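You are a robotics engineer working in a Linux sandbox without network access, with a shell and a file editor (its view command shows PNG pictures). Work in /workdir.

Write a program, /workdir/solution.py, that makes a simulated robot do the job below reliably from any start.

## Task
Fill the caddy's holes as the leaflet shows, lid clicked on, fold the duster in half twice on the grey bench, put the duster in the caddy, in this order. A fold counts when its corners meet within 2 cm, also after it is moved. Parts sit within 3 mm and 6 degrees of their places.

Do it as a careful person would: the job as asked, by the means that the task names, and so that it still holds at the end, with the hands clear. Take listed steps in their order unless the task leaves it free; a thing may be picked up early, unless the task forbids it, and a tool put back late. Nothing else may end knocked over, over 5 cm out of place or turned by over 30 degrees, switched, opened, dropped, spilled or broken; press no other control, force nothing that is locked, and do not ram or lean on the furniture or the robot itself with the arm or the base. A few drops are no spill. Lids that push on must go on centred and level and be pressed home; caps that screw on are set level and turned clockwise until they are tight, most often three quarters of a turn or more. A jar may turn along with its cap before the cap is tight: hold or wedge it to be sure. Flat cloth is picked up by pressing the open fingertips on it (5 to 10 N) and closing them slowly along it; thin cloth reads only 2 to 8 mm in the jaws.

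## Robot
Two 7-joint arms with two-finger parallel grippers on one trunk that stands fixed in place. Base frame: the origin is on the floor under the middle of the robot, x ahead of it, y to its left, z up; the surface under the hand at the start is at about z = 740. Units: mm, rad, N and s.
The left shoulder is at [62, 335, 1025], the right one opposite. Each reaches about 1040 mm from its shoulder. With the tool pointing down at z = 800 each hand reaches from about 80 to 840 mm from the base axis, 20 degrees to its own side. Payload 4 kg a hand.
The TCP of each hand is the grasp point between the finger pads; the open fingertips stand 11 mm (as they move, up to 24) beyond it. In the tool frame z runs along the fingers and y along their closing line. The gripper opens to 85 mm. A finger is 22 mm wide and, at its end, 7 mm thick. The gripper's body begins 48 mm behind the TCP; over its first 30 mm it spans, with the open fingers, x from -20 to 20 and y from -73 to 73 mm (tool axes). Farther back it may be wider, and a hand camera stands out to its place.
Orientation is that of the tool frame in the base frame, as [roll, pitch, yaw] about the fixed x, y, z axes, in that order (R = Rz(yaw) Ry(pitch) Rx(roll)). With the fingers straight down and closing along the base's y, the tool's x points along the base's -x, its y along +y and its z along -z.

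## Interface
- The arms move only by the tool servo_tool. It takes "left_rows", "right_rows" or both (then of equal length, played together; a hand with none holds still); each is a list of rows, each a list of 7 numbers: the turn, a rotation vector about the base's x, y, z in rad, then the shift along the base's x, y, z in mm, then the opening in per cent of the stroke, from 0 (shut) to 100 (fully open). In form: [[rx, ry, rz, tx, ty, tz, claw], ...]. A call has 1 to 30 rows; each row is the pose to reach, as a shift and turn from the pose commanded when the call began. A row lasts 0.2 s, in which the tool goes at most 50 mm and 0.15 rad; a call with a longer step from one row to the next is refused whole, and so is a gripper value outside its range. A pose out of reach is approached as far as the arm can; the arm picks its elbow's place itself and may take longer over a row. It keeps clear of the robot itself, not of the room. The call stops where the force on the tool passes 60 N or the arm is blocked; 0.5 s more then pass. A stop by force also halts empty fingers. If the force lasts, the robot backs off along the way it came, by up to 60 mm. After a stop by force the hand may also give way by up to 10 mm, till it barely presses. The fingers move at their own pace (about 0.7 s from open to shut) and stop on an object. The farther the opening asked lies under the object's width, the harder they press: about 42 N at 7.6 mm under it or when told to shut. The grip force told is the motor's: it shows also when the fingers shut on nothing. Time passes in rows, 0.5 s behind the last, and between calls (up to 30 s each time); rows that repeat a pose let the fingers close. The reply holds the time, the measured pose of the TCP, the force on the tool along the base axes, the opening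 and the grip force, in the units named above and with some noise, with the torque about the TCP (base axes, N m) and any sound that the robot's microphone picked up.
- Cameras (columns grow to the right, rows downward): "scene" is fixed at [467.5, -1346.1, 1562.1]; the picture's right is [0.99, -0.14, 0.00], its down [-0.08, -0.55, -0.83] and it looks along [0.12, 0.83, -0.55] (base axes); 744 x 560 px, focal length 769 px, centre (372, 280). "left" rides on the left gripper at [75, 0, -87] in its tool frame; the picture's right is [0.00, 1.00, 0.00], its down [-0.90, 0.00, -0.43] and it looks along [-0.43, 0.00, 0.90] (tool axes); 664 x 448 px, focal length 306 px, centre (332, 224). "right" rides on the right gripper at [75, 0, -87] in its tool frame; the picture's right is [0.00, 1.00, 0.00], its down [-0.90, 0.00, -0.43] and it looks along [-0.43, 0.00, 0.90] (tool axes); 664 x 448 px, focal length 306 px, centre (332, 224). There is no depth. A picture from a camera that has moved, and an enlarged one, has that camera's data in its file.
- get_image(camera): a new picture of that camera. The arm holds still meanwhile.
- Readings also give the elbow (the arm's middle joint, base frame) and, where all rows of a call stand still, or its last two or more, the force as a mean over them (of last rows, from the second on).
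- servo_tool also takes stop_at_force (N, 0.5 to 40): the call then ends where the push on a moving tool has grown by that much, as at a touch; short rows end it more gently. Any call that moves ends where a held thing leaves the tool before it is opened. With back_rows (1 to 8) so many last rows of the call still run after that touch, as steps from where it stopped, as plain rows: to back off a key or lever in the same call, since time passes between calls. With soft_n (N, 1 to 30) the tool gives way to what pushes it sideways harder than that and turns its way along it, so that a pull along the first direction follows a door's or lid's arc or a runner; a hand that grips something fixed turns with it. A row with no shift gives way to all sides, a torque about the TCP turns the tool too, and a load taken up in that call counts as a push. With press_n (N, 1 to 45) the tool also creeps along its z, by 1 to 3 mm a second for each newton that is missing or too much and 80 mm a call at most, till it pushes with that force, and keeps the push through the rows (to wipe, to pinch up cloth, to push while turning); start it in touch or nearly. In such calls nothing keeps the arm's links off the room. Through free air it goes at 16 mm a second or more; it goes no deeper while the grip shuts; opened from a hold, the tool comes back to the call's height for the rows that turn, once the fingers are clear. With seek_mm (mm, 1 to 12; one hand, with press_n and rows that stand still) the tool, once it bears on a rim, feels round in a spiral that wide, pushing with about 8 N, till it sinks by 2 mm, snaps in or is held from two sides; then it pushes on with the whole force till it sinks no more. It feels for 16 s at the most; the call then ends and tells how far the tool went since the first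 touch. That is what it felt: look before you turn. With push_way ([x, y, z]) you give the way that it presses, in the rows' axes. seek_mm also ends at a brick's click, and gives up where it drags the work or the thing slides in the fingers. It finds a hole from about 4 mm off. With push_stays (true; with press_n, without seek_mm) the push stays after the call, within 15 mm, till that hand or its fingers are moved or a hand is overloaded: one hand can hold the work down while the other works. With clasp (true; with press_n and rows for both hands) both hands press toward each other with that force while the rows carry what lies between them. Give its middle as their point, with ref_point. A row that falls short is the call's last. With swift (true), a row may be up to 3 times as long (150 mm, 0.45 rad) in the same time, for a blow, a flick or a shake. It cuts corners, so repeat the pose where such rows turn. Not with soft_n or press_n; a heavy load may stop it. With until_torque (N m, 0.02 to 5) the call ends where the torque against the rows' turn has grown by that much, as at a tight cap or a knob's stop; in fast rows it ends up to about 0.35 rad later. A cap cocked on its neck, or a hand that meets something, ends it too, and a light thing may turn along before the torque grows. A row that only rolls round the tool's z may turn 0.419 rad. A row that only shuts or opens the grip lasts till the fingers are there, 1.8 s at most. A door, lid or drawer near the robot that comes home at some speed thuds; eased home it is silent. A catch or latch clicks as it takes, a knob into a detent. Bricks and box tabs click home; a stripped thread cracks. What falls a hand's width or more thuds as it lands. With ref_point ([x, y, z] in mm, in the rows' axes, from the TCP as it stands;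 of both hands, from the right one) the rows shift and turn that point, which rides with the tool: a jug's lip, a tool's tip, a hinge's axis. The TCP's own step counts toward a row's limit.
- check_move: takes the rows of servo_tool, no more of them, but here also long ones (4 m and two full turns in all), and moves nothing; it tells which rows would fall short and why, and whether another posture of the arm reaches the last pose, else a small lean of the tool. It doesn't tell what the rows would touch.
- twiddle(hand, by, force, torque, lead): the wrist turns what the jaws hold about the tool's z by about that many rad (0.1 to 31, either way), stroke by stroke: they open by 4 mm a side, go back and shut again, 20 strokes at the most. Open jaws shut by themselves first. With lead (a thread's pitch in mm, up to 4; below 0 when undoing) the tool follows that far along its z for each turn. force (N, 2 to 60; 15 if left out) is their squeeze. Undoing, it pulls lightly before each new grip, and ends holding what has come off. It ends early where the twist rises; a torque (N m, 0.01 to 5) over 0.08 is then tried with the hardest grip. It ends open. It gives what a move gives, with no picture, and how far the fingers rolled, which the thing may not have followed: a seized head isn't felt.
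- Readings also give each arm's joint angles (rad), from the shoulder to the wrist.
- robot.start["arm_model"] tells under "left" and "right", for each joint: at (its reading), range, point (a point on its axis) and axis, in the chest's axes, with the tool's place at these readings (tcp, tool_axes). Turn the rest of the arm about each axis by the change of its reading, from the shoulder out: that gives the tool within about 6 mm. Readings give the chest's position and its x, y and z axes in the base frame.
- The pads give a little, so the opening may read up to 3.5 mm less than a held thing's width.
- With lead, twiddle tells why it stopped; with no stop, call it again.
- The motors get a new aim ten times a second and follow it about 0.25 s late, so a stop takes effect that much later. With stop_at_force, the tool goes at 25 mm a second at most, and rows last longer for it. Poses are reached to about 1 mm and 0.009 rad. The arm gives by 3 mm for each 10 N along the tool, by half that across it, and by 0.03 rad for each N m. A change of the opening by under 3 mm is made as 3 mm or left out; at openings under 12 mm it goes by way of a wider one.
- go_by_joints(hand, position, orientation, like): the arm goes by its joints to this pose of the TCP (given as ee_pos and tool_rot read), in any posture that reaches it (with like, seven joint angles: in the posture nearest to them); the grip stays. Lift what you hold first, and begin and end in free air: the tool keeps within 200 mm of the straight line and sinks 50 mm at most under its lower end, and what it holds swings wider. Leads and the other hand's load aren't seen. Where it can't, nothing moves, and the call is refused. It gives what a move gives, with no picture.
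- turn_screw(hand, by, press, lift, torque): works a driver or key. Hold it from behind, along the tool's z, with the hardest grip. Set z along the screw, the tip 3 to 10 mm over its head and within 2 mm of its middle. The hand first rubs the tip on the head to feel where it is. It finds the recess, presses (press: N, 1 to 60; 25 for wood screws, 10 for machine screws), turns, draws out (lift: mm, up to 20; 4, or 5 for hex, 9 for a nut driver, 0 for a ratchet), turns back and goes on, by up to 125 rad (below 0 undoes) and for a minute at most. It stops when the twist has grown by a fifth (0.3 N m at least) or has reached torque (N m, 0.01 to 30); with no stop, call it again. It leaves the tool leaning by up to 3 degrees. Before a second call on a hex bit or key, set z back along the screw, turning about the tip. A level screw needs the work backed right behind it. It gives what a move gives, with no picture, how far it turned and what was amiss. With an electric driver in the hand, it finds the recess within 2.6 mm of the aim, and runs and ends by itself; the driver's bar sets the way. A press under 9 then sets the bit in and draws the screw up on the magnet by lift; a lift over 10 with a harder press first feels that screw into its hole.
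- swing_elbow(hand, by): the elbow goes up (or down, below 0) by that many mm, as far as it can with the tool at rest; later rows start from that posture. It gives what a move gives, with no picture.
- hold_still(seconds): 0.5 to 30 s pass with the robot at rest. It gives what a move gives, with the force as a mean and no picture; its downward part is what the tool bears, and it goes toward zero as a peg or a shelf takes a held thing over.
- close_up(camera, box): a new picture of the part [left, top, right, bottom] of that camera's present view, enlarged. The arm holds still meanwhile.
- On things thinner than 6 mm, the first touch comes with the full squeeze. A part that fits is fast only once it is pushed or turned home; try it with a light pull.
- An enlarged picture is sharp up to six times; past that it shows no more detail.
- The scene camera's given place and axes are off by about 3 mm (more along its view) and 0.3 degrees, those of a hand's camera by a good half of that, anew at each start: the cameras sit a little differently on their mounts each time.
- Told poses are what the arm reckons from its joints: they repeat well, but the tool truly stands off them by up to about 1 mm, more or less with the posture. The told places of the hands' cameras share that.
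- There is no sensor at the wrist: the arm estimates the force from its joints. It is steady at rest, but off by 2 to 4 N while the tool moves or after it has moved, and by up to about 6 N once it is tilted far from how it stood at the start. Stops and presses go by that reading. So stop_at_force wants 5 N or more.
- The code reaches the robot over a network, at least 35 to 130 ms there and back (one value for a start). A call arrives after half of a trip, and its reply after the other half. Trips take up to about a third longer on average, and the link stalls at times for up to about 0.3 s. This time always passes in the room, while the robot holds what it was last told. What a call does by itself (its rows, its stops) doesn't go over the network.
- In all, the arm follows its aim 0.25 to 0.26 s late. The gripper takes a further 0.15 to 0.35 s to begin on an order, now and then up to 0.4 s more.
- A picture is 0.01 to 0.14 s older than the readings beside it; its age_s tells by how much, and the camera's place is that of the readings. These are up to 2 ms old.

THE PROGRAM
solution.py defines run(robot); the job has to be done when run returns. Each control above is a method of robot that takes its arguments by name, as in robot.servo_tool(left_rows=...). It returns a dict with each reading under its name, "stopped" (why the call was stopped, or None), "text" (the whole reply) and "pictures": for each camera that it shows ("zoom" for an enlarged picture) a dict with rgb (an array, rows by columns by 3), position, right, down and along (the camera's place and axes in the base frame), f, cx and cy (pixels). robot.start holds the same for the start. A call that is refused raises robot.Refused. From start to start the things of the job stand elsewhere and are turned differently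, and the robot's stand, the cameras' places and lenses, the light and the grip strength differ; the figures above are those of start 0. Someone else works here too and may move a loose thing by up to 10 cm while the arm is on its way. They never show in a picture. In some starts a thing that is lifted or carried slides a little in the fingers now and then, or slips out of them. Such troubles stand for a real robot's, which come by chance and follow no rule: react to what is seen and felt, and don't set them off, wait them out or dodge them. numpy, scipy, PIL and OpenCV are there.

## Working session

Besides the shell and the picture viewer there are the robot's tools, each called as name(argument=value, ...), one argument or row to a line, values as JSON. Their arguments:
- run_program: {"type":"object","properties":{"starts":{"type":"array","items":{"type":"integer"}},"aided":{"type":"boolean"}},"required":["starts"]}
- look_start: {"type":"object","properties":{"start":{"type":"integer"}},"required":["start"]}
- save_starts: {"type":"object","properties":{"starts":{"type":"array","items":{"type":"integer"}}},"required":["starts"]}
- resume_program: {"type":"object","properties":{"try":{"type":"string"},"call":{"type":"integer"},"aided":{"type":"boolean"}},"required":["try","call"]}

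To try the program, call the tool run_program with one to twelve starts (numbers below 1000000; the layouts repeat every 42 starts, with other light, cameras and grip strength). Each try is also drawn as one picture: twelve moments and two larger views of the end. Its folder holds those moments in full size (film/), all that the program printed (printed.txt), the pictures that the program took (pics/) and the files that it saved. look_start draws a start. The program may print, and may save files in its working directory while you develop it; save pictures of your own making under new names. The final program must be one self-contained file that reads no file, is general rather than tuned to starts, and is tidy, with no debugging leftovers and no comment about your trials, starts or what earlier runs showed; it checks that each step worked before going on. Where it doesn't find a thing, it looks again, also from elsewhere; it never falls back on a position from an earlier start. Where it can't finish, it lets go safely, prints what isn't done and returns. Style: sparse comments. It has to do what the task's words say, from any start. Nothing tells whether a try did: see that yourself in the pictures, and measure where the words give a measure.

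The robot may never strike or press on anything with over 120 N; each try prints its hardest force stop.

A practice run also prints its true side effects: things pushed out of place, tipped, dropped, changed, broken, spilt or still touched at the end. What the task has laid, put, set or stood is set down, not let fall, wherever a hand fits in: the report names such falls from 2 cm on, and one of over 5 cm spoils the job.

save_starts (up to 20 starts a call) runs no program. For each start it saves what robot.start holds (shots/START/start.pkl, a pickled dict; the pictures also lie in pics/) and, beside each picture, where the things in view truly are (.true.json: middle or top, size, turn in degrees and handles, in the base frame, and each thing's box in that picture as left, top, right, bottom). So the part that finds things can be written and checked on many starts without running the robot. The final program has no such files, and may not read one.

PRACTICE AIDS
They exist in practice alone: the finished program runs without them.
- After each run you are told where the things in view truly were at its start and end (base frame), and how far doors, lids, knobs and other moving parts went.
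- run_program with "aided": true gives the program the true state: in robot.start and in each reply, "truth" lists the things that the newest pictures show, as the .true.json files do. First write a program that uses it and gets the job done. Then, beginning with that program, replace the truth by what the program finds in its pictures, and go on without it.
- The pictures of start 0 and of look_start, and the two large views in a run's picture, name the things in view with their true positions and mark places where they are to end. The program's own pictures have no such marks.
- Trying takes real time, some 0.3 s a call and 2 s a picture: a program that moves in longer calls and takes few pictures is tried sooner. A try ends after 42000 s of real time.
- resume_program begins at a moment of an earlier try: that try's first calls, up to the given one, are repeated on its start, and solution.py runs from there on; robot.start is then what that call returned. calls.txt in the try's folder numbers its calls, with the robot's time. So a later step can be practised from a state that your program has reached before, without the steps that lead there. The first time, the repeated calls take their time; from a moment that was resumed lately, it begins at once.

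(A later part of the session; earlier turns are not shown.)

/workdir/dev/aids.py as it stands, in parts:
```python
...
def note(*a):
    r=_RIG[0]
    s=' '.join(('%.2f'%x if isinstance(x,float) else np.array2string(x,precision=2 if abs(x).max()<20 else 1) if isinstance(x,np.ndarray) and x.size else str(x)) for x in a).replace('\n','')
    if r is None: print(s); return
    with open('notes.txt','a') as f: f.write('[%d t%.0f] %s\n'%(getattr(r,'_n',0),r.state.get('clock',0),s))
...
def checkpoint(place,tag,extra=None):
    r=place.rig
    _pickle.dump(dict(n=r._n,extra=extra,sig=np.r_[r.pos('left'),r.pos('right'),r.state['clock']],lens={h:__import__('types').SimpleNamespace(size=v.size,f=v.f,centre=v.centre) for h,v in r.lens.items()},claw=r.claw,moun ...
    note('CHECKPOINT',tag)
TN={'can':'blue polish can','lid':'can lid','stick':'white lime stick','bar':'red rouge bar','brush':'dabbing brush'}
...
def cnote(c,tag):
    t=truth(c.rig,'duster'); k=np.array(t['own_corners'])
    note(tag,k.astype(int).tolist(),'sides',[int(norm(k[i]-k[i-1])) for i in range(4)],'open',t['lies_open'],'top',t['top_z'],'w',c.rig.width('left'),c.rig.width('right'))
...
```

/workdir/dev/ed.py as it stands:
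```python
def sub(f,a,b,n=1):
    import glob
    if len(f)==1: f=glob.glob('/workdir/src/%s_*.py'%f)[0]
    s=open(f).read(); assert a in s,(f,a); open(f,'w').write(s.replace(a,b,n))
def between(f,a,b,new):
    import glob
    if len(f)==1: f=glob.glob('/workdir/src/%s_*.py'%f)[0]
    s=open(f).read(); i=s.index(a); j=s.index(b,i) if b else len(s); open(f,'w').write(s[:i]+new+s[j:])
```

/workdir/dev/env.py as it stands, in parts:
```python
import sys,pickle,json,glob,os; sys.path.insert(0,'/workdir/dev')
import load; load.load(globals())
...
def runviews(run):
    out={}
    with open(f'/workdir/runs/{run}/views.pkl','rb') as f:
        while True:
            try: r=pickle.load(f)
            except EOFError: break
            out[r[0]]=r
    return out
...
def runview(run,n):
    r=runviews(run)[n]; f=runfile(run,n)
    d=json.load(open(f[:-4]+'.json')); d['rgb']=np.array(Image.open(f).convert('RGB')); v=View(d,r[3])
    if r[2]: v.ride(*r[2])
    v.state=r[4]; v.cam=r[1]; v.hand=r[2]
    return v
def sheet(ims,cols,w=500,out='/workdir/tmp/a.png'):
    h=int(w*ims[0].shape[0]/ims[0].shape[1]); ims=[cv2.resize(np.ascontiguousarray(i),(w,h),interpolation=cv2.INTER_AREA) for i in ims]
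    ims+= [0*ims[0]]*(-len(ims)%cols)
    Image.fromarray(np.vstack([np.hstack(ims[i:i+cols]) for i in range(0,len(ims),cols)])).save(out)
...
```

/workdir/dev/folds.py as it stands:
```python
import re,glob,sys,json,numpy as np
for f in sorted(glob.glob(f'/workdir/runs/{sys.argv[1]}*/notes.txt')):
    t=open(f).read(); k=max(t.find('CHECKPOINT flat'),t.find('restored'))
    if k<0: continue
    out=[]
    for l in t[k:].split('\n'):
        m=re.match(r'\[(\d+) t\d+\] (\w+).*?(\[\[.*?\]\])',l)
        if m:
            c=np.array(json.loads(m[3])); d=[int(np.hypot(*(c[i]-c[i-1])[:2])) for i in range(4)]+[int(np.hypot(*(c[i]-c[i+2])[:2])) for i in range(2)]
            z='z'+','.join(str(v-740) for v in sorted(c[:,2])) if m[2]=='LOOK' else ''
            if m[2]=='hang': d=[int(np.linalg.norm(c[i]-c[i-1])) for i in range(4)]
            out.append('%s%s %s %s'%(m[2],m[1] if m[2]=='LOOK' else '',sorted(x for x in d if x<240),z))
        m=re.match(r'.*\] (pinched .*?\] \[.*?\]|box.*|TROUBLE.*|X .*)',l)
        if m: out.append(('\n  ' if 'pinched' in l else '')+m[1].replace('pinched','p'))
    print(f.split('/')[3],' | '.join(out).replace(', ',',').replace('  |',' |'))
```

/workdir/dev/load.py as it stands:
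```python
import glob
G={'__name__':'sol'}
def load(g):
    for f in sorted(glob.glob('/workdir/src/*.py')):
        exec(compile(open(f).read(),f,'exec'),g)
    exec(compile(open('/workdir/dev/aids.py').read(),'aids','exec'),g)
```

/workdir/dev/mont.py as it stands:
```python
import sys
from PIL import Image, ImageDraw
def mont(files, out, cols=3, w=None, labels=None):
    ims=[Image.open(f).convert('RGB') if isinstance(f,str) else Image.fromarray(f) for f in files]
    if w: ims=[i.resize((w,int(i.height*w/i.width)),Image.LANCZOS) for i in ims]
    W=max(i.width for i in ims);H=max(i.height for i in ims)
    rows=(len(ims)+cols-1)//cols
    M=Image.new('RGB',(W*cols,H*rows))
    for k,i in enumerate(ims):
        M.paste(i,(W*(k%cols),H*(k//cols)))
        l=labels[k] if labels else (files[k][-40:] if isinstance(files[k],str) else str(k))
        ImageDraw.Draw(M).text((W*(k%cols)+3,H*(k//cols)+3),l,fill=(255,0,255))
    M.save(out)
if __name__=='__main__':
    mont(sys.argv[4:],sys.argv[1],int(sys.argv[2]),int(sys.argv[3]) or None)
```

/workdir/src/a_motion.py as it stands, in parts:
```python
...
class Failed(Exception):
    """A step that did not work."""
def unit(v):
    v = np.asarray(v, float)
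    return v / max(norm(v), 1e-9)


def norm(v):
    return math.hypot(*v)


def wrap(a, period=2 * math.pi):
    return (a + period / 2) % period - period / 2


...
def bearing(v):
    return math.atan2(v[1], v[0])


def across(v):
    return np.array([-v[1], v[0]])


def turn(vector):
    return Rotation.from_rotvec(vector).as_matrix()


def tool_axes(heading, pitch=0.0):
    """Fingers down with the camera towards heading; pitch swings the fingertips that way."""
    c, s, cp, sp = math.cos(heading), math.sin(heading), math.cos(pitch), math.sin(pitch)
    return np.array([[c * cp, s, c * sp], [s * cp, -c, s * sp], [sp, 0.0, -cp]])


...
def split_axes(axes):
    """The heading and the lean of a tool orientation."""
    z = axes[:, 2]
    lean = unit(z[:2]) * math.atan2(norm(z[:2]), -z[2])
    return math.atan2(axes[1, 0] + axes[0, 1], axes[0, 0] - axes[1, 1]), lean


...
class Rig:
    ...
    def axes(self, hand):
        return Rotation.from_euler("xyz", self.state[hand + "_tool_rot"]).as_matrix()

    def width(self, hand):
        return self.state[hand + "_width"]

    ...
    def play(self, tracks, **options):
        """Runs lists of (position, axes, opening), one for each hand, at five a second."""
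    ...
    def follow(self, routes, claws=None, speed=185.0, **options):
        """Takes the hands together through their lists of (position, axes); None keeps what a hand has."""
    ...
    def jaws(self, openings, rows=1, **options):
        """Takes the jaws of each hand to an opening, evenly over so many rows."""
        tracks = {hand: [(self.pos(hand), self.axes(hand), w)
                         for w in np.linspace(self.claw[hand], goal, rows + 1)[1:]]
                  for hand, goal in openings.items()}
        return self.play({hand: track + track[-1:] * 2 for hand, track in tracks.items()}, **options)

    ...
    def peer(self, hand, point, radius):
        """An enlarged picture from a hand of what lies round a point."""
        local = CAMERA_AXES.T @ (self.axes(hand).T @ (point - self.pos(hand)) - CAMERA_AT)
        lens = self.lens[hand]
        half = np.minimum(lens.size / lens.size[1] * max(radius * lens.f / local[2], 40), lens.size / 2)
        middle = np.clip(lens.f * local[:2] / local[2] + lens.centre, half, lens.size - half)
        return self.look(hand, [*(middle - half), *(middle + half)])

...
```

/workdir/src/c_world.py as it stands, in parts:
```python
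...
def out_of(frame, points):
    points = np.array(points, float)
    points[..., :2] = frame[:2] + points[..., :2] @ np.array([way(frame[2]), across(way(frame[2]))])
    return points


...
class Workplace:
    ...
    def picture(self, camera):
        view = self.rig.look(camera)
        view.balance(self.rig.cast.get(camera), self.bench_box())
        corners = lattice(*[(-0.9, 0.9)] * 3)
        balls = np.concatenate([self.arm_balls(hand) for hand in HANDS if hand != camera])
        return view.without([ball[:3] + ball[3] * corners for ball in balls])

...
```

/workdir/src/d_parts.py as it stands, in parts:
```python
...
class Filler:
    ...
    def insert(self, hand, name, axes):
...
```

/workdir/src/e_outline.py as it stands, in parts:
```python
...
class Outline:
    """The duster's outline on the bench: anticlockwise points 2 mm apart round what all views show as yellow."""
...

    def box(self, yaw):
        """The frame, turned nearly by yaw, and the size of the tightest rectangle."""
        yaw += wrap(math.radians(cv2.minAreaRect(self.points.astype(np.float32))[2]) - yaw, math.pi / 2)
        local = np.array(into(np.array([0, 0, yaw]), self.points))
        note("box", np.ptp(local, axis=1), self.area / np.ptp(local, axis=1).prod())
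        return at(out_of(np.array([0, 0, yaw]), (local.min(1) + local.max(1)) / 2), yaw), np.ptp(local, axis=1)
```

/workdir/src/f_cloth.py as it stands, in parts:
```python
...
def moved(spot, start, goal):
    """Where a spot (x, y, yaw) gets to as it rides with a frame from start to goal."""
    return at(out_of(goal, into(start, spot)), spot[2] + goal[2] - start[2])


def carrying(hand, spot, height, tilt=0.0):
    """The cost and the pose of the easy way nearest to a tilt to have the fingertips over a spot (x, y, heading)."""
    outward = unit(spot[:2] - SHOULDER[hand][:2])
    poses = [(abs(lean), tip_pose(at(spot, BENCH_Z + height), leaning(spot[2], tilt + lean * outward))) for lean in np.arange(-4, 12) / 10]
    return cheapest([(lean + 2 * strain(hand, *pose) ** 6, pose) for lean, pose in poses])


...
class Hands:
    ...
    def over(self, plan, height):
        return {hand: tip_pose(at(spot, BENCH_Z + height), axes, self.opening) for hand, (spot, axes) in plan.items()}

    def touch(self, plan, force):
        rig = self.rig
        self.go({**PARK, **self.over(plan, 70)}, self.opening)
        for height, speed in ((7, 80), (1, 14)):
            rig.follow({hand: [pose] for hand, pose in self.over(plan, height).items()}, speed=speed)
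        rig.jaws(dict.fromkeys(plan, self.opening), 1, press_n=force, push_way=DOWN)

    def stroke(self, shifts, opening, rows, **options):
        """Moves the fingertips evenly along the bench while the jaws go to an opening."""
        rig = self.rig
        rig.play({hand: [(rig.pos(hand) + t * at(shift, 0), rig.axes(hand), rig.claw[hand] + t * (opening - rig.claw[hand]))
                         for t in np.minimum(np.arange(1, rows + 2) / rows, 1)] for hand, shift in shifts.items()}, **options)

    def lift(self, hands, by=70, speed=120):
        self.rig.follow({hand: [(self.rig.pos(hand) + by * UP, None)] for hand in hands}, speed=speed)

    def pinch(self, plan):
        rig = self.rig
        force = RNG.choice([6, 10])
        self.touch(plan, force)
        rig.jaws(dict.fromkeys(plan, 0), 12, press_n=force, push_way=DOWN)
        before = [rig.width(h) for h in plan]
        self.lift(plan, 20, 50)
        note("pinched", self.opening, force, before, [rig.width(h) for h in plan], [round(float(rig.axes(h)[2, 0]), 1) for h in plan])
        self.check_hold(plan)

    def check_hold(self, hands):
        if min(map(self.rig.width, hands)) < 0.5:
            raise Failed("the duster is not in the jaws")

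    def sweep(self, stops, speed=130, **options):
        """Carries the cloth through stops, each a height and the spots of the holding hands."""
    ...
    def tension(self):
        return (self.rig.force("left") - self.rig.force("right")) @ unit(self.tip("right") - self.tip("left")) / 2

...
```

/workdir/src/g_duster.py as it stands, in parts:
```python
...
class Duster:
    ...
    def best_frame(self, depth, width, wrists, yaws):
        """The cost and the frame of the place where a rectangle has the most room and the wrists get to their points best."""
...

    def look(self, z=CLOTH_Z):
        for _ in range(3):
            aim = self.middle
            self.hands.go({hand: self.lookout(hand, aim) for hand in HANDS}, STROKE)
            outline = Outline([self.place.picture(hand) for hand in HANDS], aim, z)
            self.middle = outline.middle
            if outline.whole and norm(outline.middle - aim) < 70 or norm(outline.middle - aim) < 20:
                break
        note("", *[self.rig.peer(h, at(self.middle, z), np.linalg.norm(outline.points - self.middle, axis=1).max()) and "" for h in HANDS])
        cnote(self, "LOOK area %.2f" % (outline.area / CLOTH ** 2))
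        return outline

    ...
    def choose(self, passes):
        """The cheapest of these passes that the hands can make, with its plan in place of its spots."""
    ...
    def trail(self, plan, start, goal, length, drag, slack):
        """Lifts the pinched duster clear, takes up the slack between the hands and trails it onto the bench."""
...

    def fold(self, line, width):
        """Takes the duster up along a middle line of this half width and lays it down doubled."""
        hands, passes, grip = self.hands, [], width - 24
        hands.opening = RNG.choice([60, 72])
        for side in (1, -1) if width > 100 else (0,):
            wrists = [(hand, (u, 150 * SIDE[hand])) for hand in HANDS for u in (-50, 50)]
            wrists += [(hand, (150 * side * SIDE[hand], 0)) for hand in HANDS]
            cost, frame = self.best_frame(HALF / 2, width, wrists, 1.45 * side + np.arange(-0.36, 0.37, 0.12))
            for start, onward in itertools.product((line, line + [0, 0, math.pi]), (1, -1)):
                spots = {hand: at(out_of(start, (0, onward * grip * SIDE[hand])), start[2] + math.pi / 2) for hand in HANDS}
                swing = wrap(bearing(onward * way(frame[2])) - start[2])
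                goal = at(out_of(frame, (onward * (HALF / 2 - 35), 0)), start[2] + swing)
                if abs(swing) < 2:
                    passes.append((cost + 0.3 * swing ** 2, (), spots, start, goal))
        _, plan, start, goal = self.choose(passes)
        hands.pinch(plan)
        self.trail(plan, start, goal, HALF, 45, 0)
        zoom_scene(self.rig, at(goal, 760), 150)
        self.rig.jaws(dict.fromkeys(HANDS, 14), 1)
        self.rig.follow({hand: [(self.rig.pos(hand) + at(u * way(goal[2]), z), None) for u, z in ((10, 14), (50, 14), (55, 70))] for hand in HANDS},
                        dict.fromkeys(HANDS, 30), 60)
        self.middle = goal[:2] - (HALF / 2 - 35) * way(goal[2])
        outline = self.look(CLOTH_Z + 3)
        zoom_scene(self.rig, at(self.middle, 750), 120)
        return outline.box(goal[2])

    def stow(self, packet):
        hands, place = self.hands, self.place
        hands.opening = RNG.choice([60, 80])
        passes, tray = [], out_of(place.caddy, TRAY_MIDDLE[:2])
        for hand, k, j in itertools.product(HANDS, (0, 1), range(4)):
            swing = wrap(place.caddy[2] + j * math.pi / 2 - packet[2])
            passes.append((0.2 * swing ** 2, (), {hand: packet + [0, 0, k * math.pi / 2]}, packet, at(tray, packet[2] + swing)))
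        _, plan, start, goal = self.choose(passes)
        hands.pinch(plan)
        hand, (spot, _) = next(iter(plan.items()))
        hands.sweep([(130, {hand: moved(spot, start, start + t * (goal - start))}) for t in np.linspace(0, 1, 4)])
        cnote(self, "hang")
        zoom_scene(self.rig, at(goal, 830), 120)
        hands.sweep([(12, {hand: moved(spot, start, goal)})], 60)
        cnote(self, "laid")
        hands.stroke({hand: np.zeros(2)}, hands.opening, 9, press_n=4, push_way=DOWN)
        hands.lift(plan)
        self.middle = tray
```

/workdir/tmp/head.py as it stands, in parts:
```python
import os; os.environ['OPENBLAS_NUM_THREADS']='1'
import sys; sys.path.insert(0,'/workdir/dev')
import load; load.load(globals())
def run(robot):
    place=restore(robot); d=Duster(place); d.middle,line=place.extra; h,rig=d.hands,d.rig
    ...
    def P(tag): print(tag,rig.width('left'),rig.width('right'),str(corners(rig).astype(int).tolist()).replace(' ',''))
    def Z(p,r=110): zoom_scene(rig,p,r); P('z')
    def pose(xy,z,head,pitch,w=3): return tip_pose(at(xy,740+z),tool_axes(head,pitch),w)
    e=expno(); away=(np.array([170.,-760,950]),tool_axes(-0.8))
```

View /workdir/tmp/a.png

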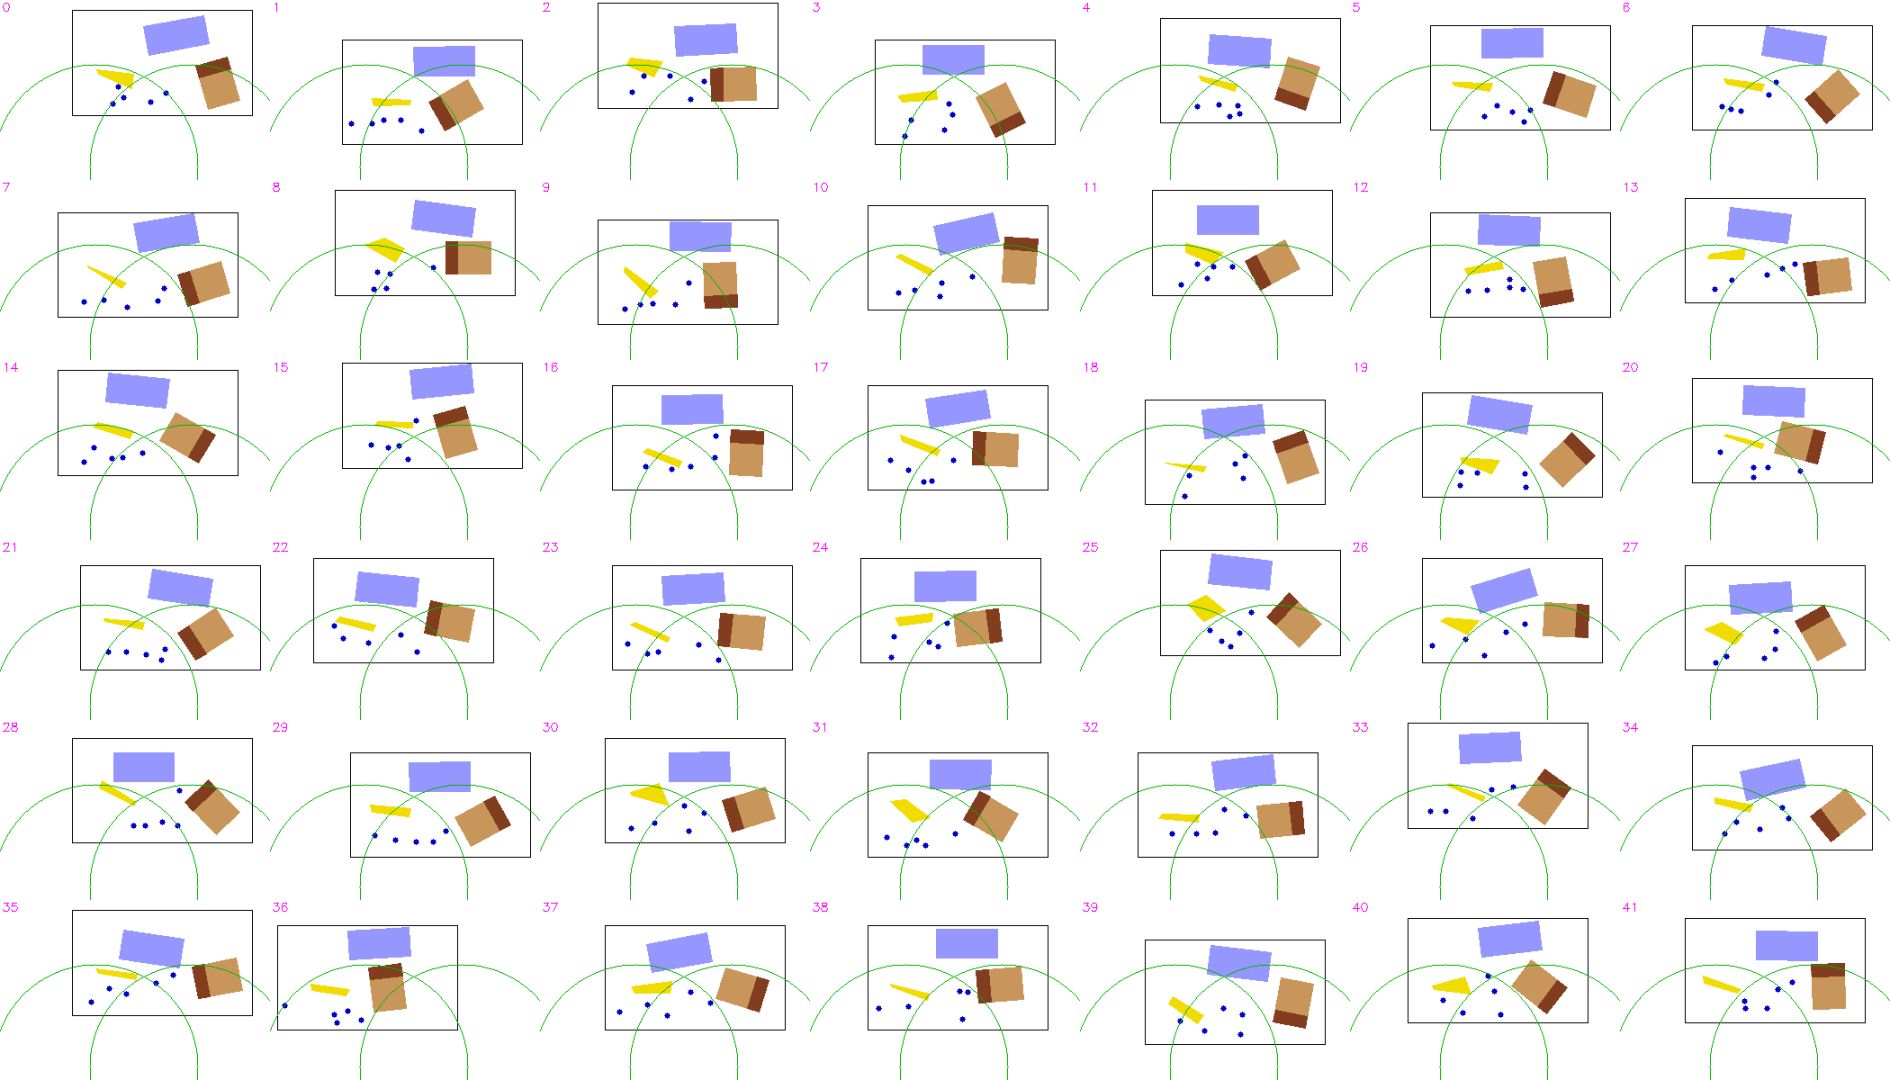

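```bash
cd /workdir && grep CHECKPOINT runs/020_start{21,7,4,5,23,41,12,6}/notes.txt | sed 's/runs.020_start//; s/.notes.txt//; s/CHECKPOINT//' | tr '\n' ' ' && python3 - <<'E'
import sys; sys.path.insert(0,'dev')
from ed import *
sub('f','''    def check_hold(''','''    def shut(self, shifts, force):
        """Closes the jaws along the bench."""
        self.stroke(shifts, 0, 11, press_n=force, push_way=DOWN)
        for _ in range(2):
            stuck = {hand: self.rig.width(hand) for hand in shifts if self.rig.width(hand) > 20}
            if stuck:
                self.rig.claw.update(stuck)
                self.rig.jaws(dict.fromkeys(stuck, 0), 7, press_n=force, push_way=DOWN)

    def spot(self, hand):
        return at(self.tip(hand), split_axes(self.rig.axes(hand))[0])

    def check_hold(''')
sub('f','''        rig.jaws(dict.fromkeys(plan, 0), 12, press_n=force, push_way=DOWN)
''','''        self.shut(dict.fromkeys(plan, np.zeros(2)), force)
''')
sub('f','''        self.go({**PARK, **self.over(plan, 70)}, self.opening)
''','')
sub('f','''        self.touch(plan, force)
''','''        self.go({**PARK, **self.over(plan, 70)}, self.opening)
        self.touch(plan, force)
''')
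sub('e','''    def box(''','''    def corner(self, near):
        """The square corner that encloses the outline round a corner of about this place and direction."""
        some = self.points[np.linalg.norm(self.points - near[:2], axis=1) < 60]
        if len(some) < 15:
            raise Failed("the duster's corner is not where it was")
        tip = some[np.argmax(some @ way(near[2]))]
        some = self.points[np.linalg.norm(self.points - tip, axis=1) < 48]
        sides = [np.array([way(near[2] + more + side * math.pi / 4) for side in (1, -1)]) for more in np.arange(-0.3, 0.31, 0.03)]
        sides = min(sides, key=lambda pair: ((some @ pair.T).max(0) - some @ pair.T).min(1).mean())
        return at((some @ sides.T).max(0) @ sides, near[2] + wrap(bearing(sides.sum(0)) - near[2]))

    def box(''')
between('g','    def fold(','    def stow(','''    def fold(self, line):
        """Takes the duster up along its middle line, lays it down doubled and returns its frame, turned to the fold."""
        hands, passes = self.hands, []
        hands.opening = RNG.choice([60, 72])
        wrists = [(hand, (u, v)) for hand in HANDS for u, v in ((50, 140 * SIDE[hand]), (-50, -170), (70, -150))]
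        frame = self.best_frame(HALF / 2, HALF, wrists, np.arange(-0.6, 0.61, 0.12))[1]
        for start, onward in itertools.product((line, line + [0, 0, math.pi]), (1,)):
            spots = {hand: at(out_of(start, (0, onward * (HALF - 24) * SIDE[hand])), start[2] + math.pi / 2) for hand in HANDS}
            swing = wrap(bearing(onward * way(frame[2])) - start[2])
            goal = at(out_of(frame, (onward * (HALF / 2 - 35), 0)), start[2] + swing)
            if abs(swing) < 2:
                passes.append((0.3 * swing ** 2, (), spots, start, goal))
        _, plan, start, goal = self.choose(passes)
        hands.pinch(plan)
        self.trail(plan, start, goal, HALF, 45, 0)
        self.rig.jaws(dict.fromkeys(HANDS, 14), 1)
        self.rig.follow({hand: [(self.rig.pos(hand) + at(u * way(goal[2]), z), None) for u, z in ((10, 14), (50, 14), (55, 70))] for hand in HANDS},
                        dict.fromkeys(HANDS, 30), 60)
        self.middle = goal[:2] - (HALF / 2 - 35) * way(goal[2])
        return self.look(CLOTH_Z + 1).box(goal[2])

    def sight_corner(self, hand, near):
        view = self.rig.peer(hand, at(near[:2] - 15 * way(near[2]), CLOTH_Z), 75)
        return Outline([view], near[:2], least=400).corner(near)

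    def plough(self, hand, corner, axes):
        """Gathers all the layers of a corner between fingers that stand on the bare bench beside it."""
        hands, rig = self.hands, self.rig
        hands.opening = 62
        depth = hands.opening / 2 - 14
        hands.go(hands.over({hand: (corner[:2] + 25 * way(corner[2]), axes)}, 60), hands.opening)
        seen = self.sight_corner(hand, corner)
        note("corner", seen, seen - corner)
        hands.touch({hand: (seen[:2] - depth * way(seen[2]), turn((seen[2] - corner[2]) * UP) @ axes)}, 9)
        hands.shut({hand: -5 * way(seen[2])}, 9)
        hands.lift([hand], 35, 50)
        cnote(self, "ploughed")
        rig.peer(hand, hands.tip(hand) - 15 * UP, 60)
        hands.check_hold([hand])

    def fold_again(self, strip):
        hands, rig = self.hands, self.rig
        start = at(out_of(strip, (0, -HALF)), strip[2] - math.pi / 2)
        side = {"left": -1, "right": 1}
        corners = {hand: at(out_of(start, (0, s * HALF / 2)), start[2] + s * math.pi / 4) for hand, s in side.items()}
        hands.go({"right": PARK["right"]}, STROKE)
        self.plough("left", corners["left"], tool_axes(corners["left"][2], 0.06))
        spot = hands.spot("left")
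        rig.follow({"left": [carrying("left", spot, 14, 0.6 * unit(way(strip[2]) + way(start[2])))[1]]})
        self.plough("right", corners["right"], tool_axes(corners["right"][2], 0.06))
        spots = {hand: at(corners[hand][:2] - 17 * way(corners[hand][2]), hands.spot(hand)[2]) for hand in HANDS}
        for hand, s in side.items():
            spots[hand][:2] -= s * 10 * way(start[2] + math.pi / 2)
        goal = start

        def stop(frame, ahead, height):
            return height, {hand: moved(spot, start, frame + at(ahead * way(frame[2]), 0)) for hand, spot in spots.items()}
        hands.sweep([stop(start, -110, 170), stop(start, -60, CLOTH + 10), stop(goal, 60, CLOTH + 10)])
        cnote(self, "hang")
        note("tension", hands.tension())
        hands.sweep([stop(goal, *p) for p in ((0, CLOTH - 35), (-150, 200), (-175, 125), (-115, 120), (-65, 85))], 100)
        cnote(self, "half")
        outline = Outline([self.place.picture(hand) for hand in HANDS], goal[:2])
        lower = {hand: outline.corner(moved(corner, start, goal)) for hand, corner in corners.items()}
        note("lower", *lower.values())
        yaw = bearing(lower["right"] - lower["left"]) - math.pi / 2
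        goal = at(lower["left"][:2] + (HALF / 2 - 6) * across(way(yaw)), goal[2] + wrap(yaw - goal[2]))
        hands.sweep([stop(goal, -20, 40), stop(goal, 0, 8)], 60)
        cnote(self, "laid")
        rig.jaws(dict.fromkeys(HANDS, 50), 4)
        hands.lift(HANDS)
        self.middle = out_of(goal, (-HALF / 2, 0))
        return self.look(CLOTH_Z + 3).box(goal[2])

''')
sub('e','z=CLOTH_Z):','z=CLOTH_Z, least=3000):'); sub('e','< 3000:','< least:')
E
cat tmp/head.py - > solution.py <<'E'
    line,size=d.fold(line); checkpoint(place,'once',(d.middle,line)); P('once')
    line,size=d.fold_again(line); checkpoint(place,'twice',(d.middle,line))
    h.go({'right':away},85); Z(at(line,750))
E
```

```text
21:[117 t188]  filled 21:[178 t321]  flat 21:[195 t354]  once 21:[213 t394]  twice 7:[106 t175]  filled 7:[180 t339]  flat 7:[197 t373]  once 7:[214 t404]  twice 4:[122 t206]  filled 4:[193 t367]  flat 4:[210 t405]  once 4:[227 t442]  twice 5:[102 t162]  filled 5:[171 t309]  flat 5:[188 t345]  once 5:[205 t379]  twice 23:[102 t169]  filled 23:[173 t328]  flat 23:[190 t361]  once 23:[207 t397]  twice 41:[98 t160]  filled 41:[172 t341]  flat 41:[189 t378]  once 41:[207 t420]  twice 12:[101 t161]  filled 6:[98 t172]  filled 
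```

resume_program(
  try="020_start21",
  call=178,
  aided=true,
)

```text
start 21: the program crashed; ended at 412 s after 37 calls; force stops 0; side effects: pk cloth is still touched; picture: runs/031_start21/film.png
truly, at the start (base frame, mm): wooden caddy middle [560.0, -427.0, 757.0], turned -147.0 degrees; blue polish can middle [440.0, 119.0, 761.0], turned -165.0 degrees; white lime stick middle [455.0, -145.0, 768.0], turned 70.0 degrees; red rouge bar middle [416.0, -15.0, 771.0], turned 55.0 degrees; dabbing brush middle [384.0, -122.0, 781.0], turned -94.0 degrees; can lid middle [436.0, 245.0, 745.0], turned -158.0 degrees; duster middle [651.0, 141.0, 760.0], its own corners [[682.0, 242.0, 741.0], [663.0, 145.0, 741.0], [612.0, 3.0, 741.0], [648.0, 116.0, 756.0]], 19% lying open; grey bench top [675.0, -180.0, 740.0], turned -90.0 degrees; caddy top [583.0, -462.0, 746.0], turned -147.0 degrees
truly, at the end (base frame, mm): wooden caddy middle [560.0, -427.0, 757.0], turned -147.0 degrees; blue polish can middle [561.0, -292.0, 767.0], turned 139.0 degrees; white lime stick middle [505.0, -328.0, 774.0], turned 73.0 degrees; red rouge bar middle [463.0, -357.0, 777.0], turned 33.0 degrees; dabbing brush middle [423.0, -382.0, 788.0], turned -91.0 degrees; can lid middle [561.0, -292.0, 786.0], turned -169.0 degrees; duster middle [502.0, 85.0, 777.0], its own corners [[395.0, 12.0, 840.0], [503.0, 35.0, 741.0], [456.0, 49.0, 744.0], [416.0, 56.0, 810.0]], 26% lying open; grey bench top [675.0, -180.0, 740.0], turned -90.0 degrees; caddy top [583.0, -463.0, 746.0], turned -147.0 degrees; leaflet middle [883.0, -241.0, 873.0], turned -98.0 degrees
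once 84.8 85.3 [[399,-73,741],[381,239,745],[392,259,741],[382,-53,741]]
Traceback (most recent call last):
  File "solution.py", line 12, in run
    line,size=d.fold_again(line); checkpoint(place,'twice',(d.middle,line))
              ~~~~~~~~~~~~^^^^^^
  File "/workdir/src/g_duster.py", line 213, in fold_again
    lower = {hand: outline.corner(moved(corner, start, goal)) for hand, corner in corners.items()}
                   ~~~~~~~~~~~~~~^^^^^^^^^^^^^^^^^^^^^^^^^^^^
  File "/workdir/src/e_outline.py", line 76, in corner
    raise Failed("the duster's corner is not where it was")
<run_path>.Failed: the duster's corner is not where it was
```

```bash
cd /workdir && cat > dev/n.sh <<'E'
#!/bin/bash
# compact notes from a pattern on: dev/n.sh run [from]
sed -n "/${2:-restored}/,\$p" /workdir/runs/$1/notes.txt | tail -n +2 | grep -v '^\[[0-9]* t[0-9]*\] *$' | sed -e 's/ sides .* w / w /' -e 's/^\[\([0-9]*\) t[0-9]*\]/\1/' -e 's/  */ /g' -e 's/, /,/g' -e 's/; the commanded.*//' | cut -c1-200
E
chmod +x dev/n.sh; dev/n.sh 031_start21
```

```text
178 PASS lr 0.23 [] | [527.4 10.1 -0. ] [515. 92. 0.]
184 pinched 72 6 [2.1,2.1] [2.1,2.1] [-0.0,-0.0]
185 hang [[358,-61,762],[328,236,775],[338,261,778],[351,-42,761]] w 2.10 2.10
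186 laid [[402,-76,741],[382,239,745],[398,262,741],[383,-54,741]] w 2.10 2.10
193 LOOK area 0.49 [[399,-73,741],[381,239,745],[392,259,741],[382,-53,741]] w 84.80 85.30
193 box [155.6 331.3] 0.93
193 CHECKPOINT once
196 corner [379.5 -74.1 -2.3] [ 4.45 -10.5 0.03]
201 ploughed [[394,-59,782],[381,239,745],[392,259,741],[402,-41,779]] w 1.60 85.30
205 corner [512.4 -68.3 -0.8] [-18.57 -1.66 0. ]
210 ploughed [[393,-58,767],[391,236,745],[404,254,741],[400,-47,754]] w 1.60 2.90
211 FAULT gap [14.7 37.3 60. 52.6 45.8 13. ]
212 hang [[393,-111,1076],[483,-95,801],[462,-64,805],[413,-75,1048]] w 1.60 2.90
212 tension 4.69
213 half [[395,12,840],[503,35,741],[456,49,744],[416,56,811]] w 1.60 2.90
```

```bash
cd /workdir && cat > tmp/p.py <<'E'
import sys; sys.path.insert(0,'/workdir/dev')
from env import *
ims=[]
for a in sys.argv[3:]:
    if 'start' in a: r=a; V=runviews(r); continue
    lo,_,hi=a.partition('-')
    for n in range(int(lo),int(hi or lo)+1):
        if n in V:
            im=runview(r,n).rgb.copy(); cv2.putText(im,'%s %d'%(r[:3]+r[9:].rjust(3),n),(4,32),0,1.1,(255,0,255),2); ims.append(im)
sheet(ims,int(sys.argv[1]),int(sys.argv[2]))
E
python3 tmp/p.py 4 440 031_start21 192-215
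```

```text
(no output)
```

View /workdir/tmp/a.png

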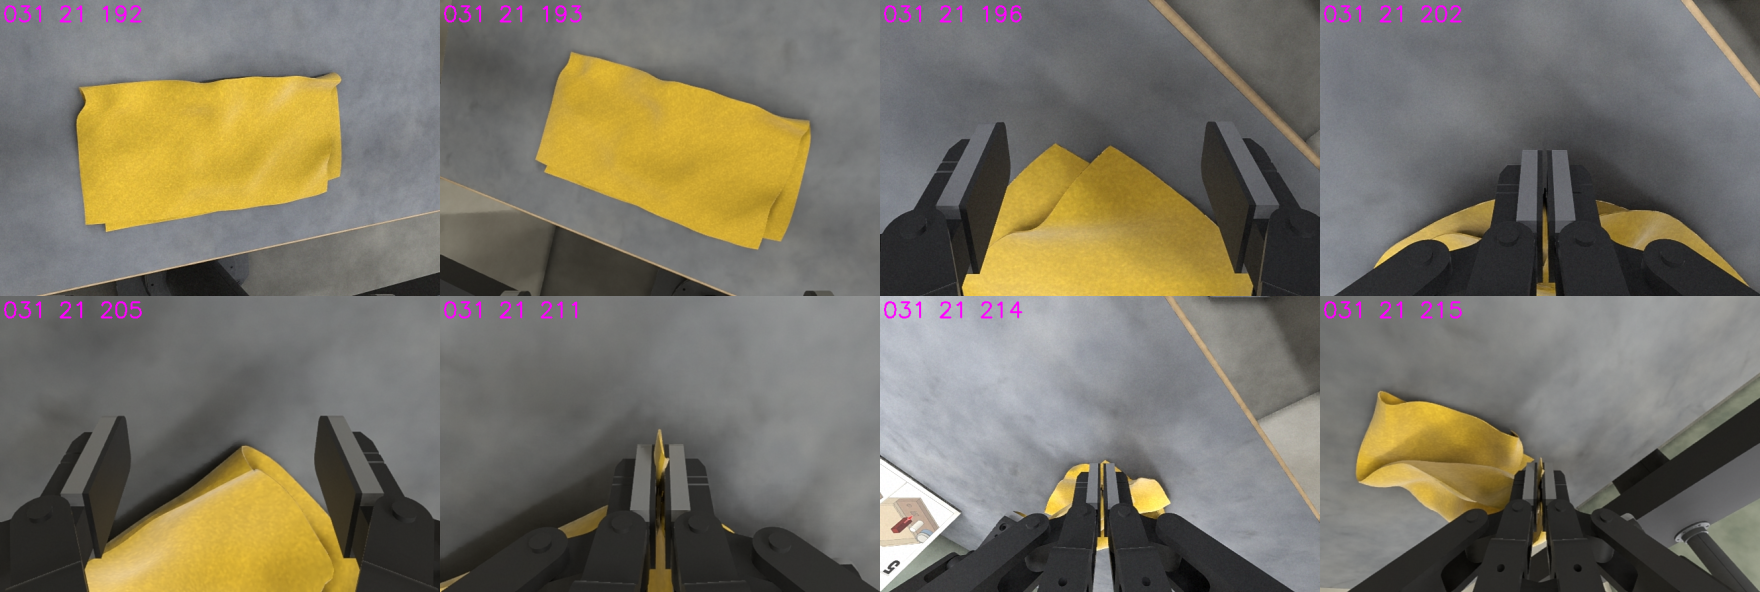

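```bash
cd /workdir; python3 tmp/p.py 6 320 020_start21 177 020_start7 179 020_start4 192 020_start5 170 020_start23 172 020_start41 171 020_start21 193 020_start7 195 020_start4 208 020_start5 186 020_start23 188 020_start41 205; python3 dev/folds.py 020 | grep -A1 start | grep -v '^--' | cut -c1-200
```

```text
020_start21 
  p 60 10 [2.1,2.1] [2.1,2.1] | hang [4,16] | laid [3,7] | LOOK194 [2,7] z1,1,1,2 | box [158.  319.8] 0.95 | 
020_start23 
  p 60 10 [1.9,2.9] [1.9,1.9] | hang [16,53] | laid [12,55] | LOOK189 [13,52] z1,1,1,1 | box [155.2 316.3] 0.93 | 
020_start4 
  p 60 6 [6.3,2.0] [2.0,2.0] | hang [29,39] | laid [21,39] | LOOK209 [21,40] z1,1,4,7 | box [162.7 329.9] 0.92 | 
020_start41 
  p 60 6 [1.9,6.1] [1.9,1.9] | hang [11,28] | laid [8,31] | LOOK188 [2,10] z1,1,5,7 | box [158.2 313. ] 0.95 | 
020_start5 
  p 60 10 [3.2,4.8] [2.0,2.0] | hang [20,30] | laid [12,35] | LOOK187 [8,18] z1,1,1,6 | box [157.4 318.2] 0.95 | 
020_start7 
  p 60 10 [2.0,4.7] [2.0,2.0] | hang [5,15] | laid [2,5] | LOOK196 [2,6] z1,4,4,4 | box [157.7 311.9] 0.97 | 
```

View /workdir/tmp/a.png

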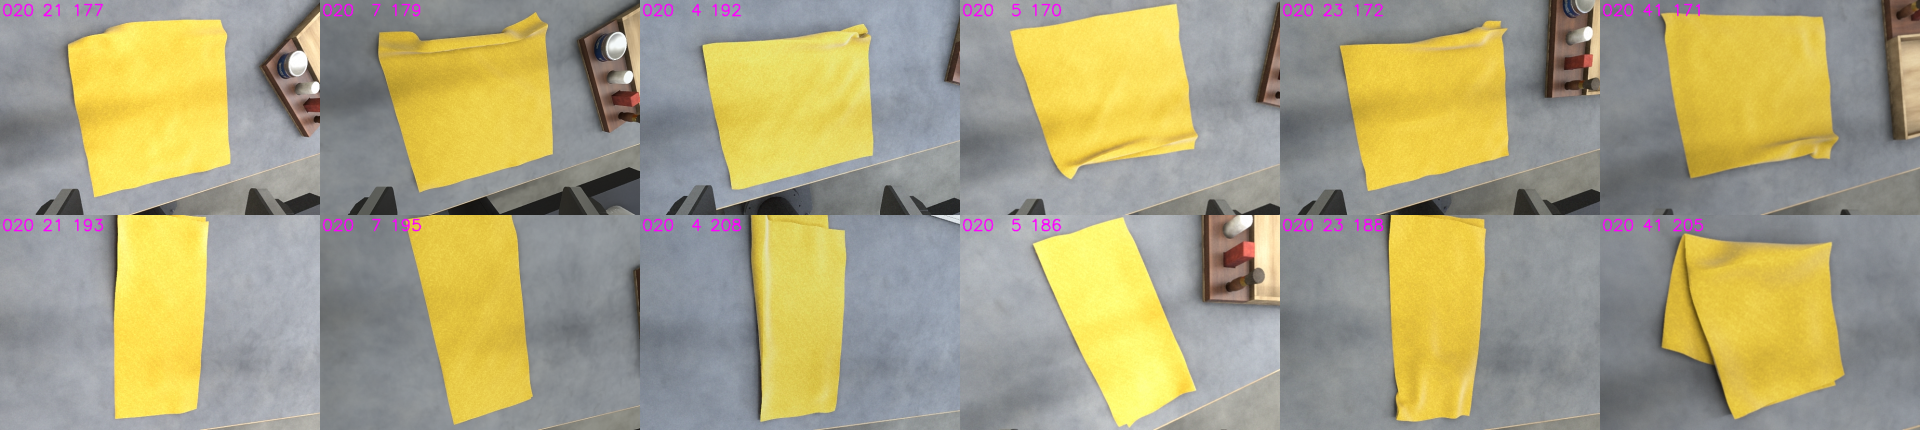

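```bash
cd /workdir
cat tmp/head.py - > solution.py <<'E'
    PARK['right']=away; h.opening=84; hd=line[2]+math.pi
    O=out_of(line,(66,0)); plan={'left':(at(O,hd),tool_axes(hd,0.0))}
    h.go({**PARK,**h.over(plan,70)},84); h.touch(plan,11); h.shut({'left':np.zeros(2)},11); Z(at(line,760),90)
    for u,w in (((0,46),),((33,36),(0,36),(-33,40),(-62,44),(0,30)))[e]:
        p=h.tip('left')[:2]; q=out_of(line,(u,0))
        rig.play({'left':[(*pose(p,7,hd,0,x),x) for x in (w/3,2*w/3,w,w)]+[(*pose(p+t*(q-p),7,hd,0,w),w) for t in (.25,.5,.75,1,1)]})
        if e==0 or u==-62: rig.peer('left',at(q,755),70)
        rig.play({'left':[(*pose(q,5,hd,0,x),x) for x in list(np.linspace(w,0,7))+[0,0]]}); P(u)
    Z(at(line,760),90)
    rig.follow({'left':[pose(line,90,hd,0),pose(line[:2]+[-80,0],150,hd,0)]},speed=90); Z(at(line[:2]+[-80,0],830),110)
    rig.follow({'left':[pose(line[:2]+[x,0],z,hd,0) for x,z in ((-80,135),(-20,108),(85,20),(105,4))]},speed=100); Z(at(line[:2]+[50,0],750),90)
    p=h.tip('left')[:2]; rig.jaws({'left':14},1); rig.follow({'left':[pose(p+[x,0],z,hd,0) for x,z in ((10,16),(50,16),(55,80))]},{'left':30},60); Z(at(line[:2]+[50,0],750),90)
E
echo 0 > tmp/exp
```

```text
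(no output)
```

resume_program(
  try="020_start21",
  call=195,
  aided=true,
)

```text
start 21: the program ran to its end; ended at 404 s after 17 calls; force stops 0; side effects: none; picture: runs/032_start21/film.png
truly, at the start (base frame, mm): wooden caddy middle [560.0, -427.0, 757.0], turned -147.0 degrees; blue polish can middle [440.0, 119.0, 761.0], turned -165.0 degrees; white lime stick middle [455.0, -145.0, 768.0], turned 70.0 degrees; red rouge bar middle [416.0, -15.0, 771.0], turned 55.0 degrees; dabbing brush middle [384.0, -122.0, 781.0], turned -94.0 degrees; can lid middle [436.0, 245.0, 745.0], turned -158.0 degrees; duster middle [651.0, 141.0, 760.0], its own corners [[682.0, 242.0, 741.0], [663.0, 145.0, 741.0], [612.0, 3.0, 741.0], [648.0, 116.0, 756.0]], 19% lying open; grey bench top [675.0, -180.0, 740.0], turned -90.0 degrees; caddy top [583.0, -462.0, 746.0], turned -147.0 degrees
truly, at the end (base frame, mm): wooden caddy middle [560.0, -427.0, 757.0], turned -147.0 degrees; blue polish can middle [561.0, -292.0, 767.0], turned 139.0 degrees; white lime stick middle [505.0, -328.0, 774.0], turned 73.0 degrees; red rouge bar middle [463.0, -357.0, 777.0], turned 33.0 degrees; dabbing brush middle [423.0, -382.0, 788.0], turned -91.0 degrees; can lid middle [561.0, -292.0, 786.0], turned -169.0 degrees; duster middle [610.0, 128.0, 751.0], its own corners [[499.0, 144.0, 743.0], [546.0, 99.0, 741.0], [551.0, 95.0, 742.0], [496.0, 138.0, 743.0]], 27% lying open; grey bench top [675.0, -180.0, 740.0], turned -90.0 degrees; caddy top [583.0, -463.0, 746.0], turned -147.0 degrees; leaflet middle [883.0, -241.0, 873.0], turned -98.0 degrees
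z 2.9 84.8 [[383,109,742],[659,125,742],[666,127,741],[383,108,741]]
0 2.9 84.8 [[369,82,742],[650,53,741],[655,56,741],[366,80,741]]
z 2.9 84.8 [[369,82,742],[650,53,741],[655,56,741],[366,80,741]]
z 2.9 84.8 [[412,109,741],[446,101,757],[444,100,752],[412,107,741]]
z 2.9 84.8 [[467,128,743],[517,88,748],[519,86,750],[464,122,743]]
z 29.9 84.8 [[499,144,743],[546,99,741],[551,95,742],[496,138,743]]
```

resume_program(
  try="020_start21",
  call=195,
  aided=true,
)

```text
start 21: the program ran to its end; ended at 462 s after 25 calls; force stops 0; side effects: none; picture: runs/033_start21/film.png
truly, at the start (base frame, mm): wooden caddy middle [560.0, -427.0, 757.0], turned -147.0 degrees; blue polish can middle [440.0, 119.0, 761.0], turned -165.0 degrees; white lime stick middle [455.0, -145.0, 768.0], turned 70.0 degrees; red rouge bar middle [416.0, -15.0, 771.0], turned 55.0 degrees; dabbing brush middle [384.0, -122.0, 781.0], turned -94.0 degrees; can lid middle [436.0, 245.0, 745.0], turned -158.0 degrees; duster middle [651.0, 141.0, 760.0], its own corners [[682.0, 242.0, 741.0], [663.0, 145.0, 741.0], [612.0, 3.0, 741.0], [648.0, 116.0, 756.0]], 19% lying open; grey bench top [675.0, -180.0, 740.0], turned -90.0 degrees; caddy top [583.0, -462.0, 746.0], turned -147.0 degrees
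truly, at the end (base frame, mm): wooden caddy middle [560.0, -427.0, 757.0], turned -147.0 degrees; blue polish can middle [561.0, -292.0, 767.0], turned 139.0 degrees; white lime stick middle [505.0, -328.0, 774.0], turned 73.0 degrees; red rouge bar middle [463.0, -357.0, 777.0], turned 33.0 degrees; dabbing brush middle [423.0, -382.0, 788.0], turned -91.0 degrees; can lid middle [561.0, -292.0, 786.0], turned -169.0 degrees; duster middle [561.0, 124.0, 753.0], its own corners [[500.0, 175.0, 764.0], [573.0, 98.0, 741.0], [575.0, 110.0, 741.0], [481.0, 156.0, 764.0]], 25% lying open; grey bench top [675.0, -180.0, 740.0], turned -90.0 degrees; caddy top [583.0, -463.0, 746.0], turned -147.0 degrees; leaflet middle [883.0, -241.0, 873.0], turned -98.0 degrees
z 2.9 84.8 [[386,104,742],[659,123,742],[672,124,741],[387,103,741]]
33 2.3 84.8 [[384,75,742],[667,108,742],[682,110,743],[384,73,741]]
0 3.6 84.8 [[389,76,742],[658,89,742],[685,93,746],[388,74,741]]
-33 2.9 84.8 [[402,80,743],[669,72,742],[683,80,747],[399,77,742]]
-62 3.1 84.8 [[413,70,742],[664,47,741],[681,59,749],[406,66,742]]
0 2.1 84.8 [[405,86,742],[672,45,741],[689,57,748],[400,69,743]]
z 2.1 84.8 [[405,86,742],[672,45,741],[689,57,748],[400,69,743]]
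z 1.6 84.8 [[412,144,759],[556,89,741],[568,106,743],[417,149,741]]
z 2.1 84.8 [[502,174,766],[573,98,741],[575,110,741],[483,155,762]]
z 29.6 84.8 [[500,175,764],[573,98,741],[575,110,741],[481,156,764]]
```

```bash
cd /workdir && python3 tmp/p.py 6 330 032_start21 196-260 033_start21 196-260
```

```text
(no output)
```

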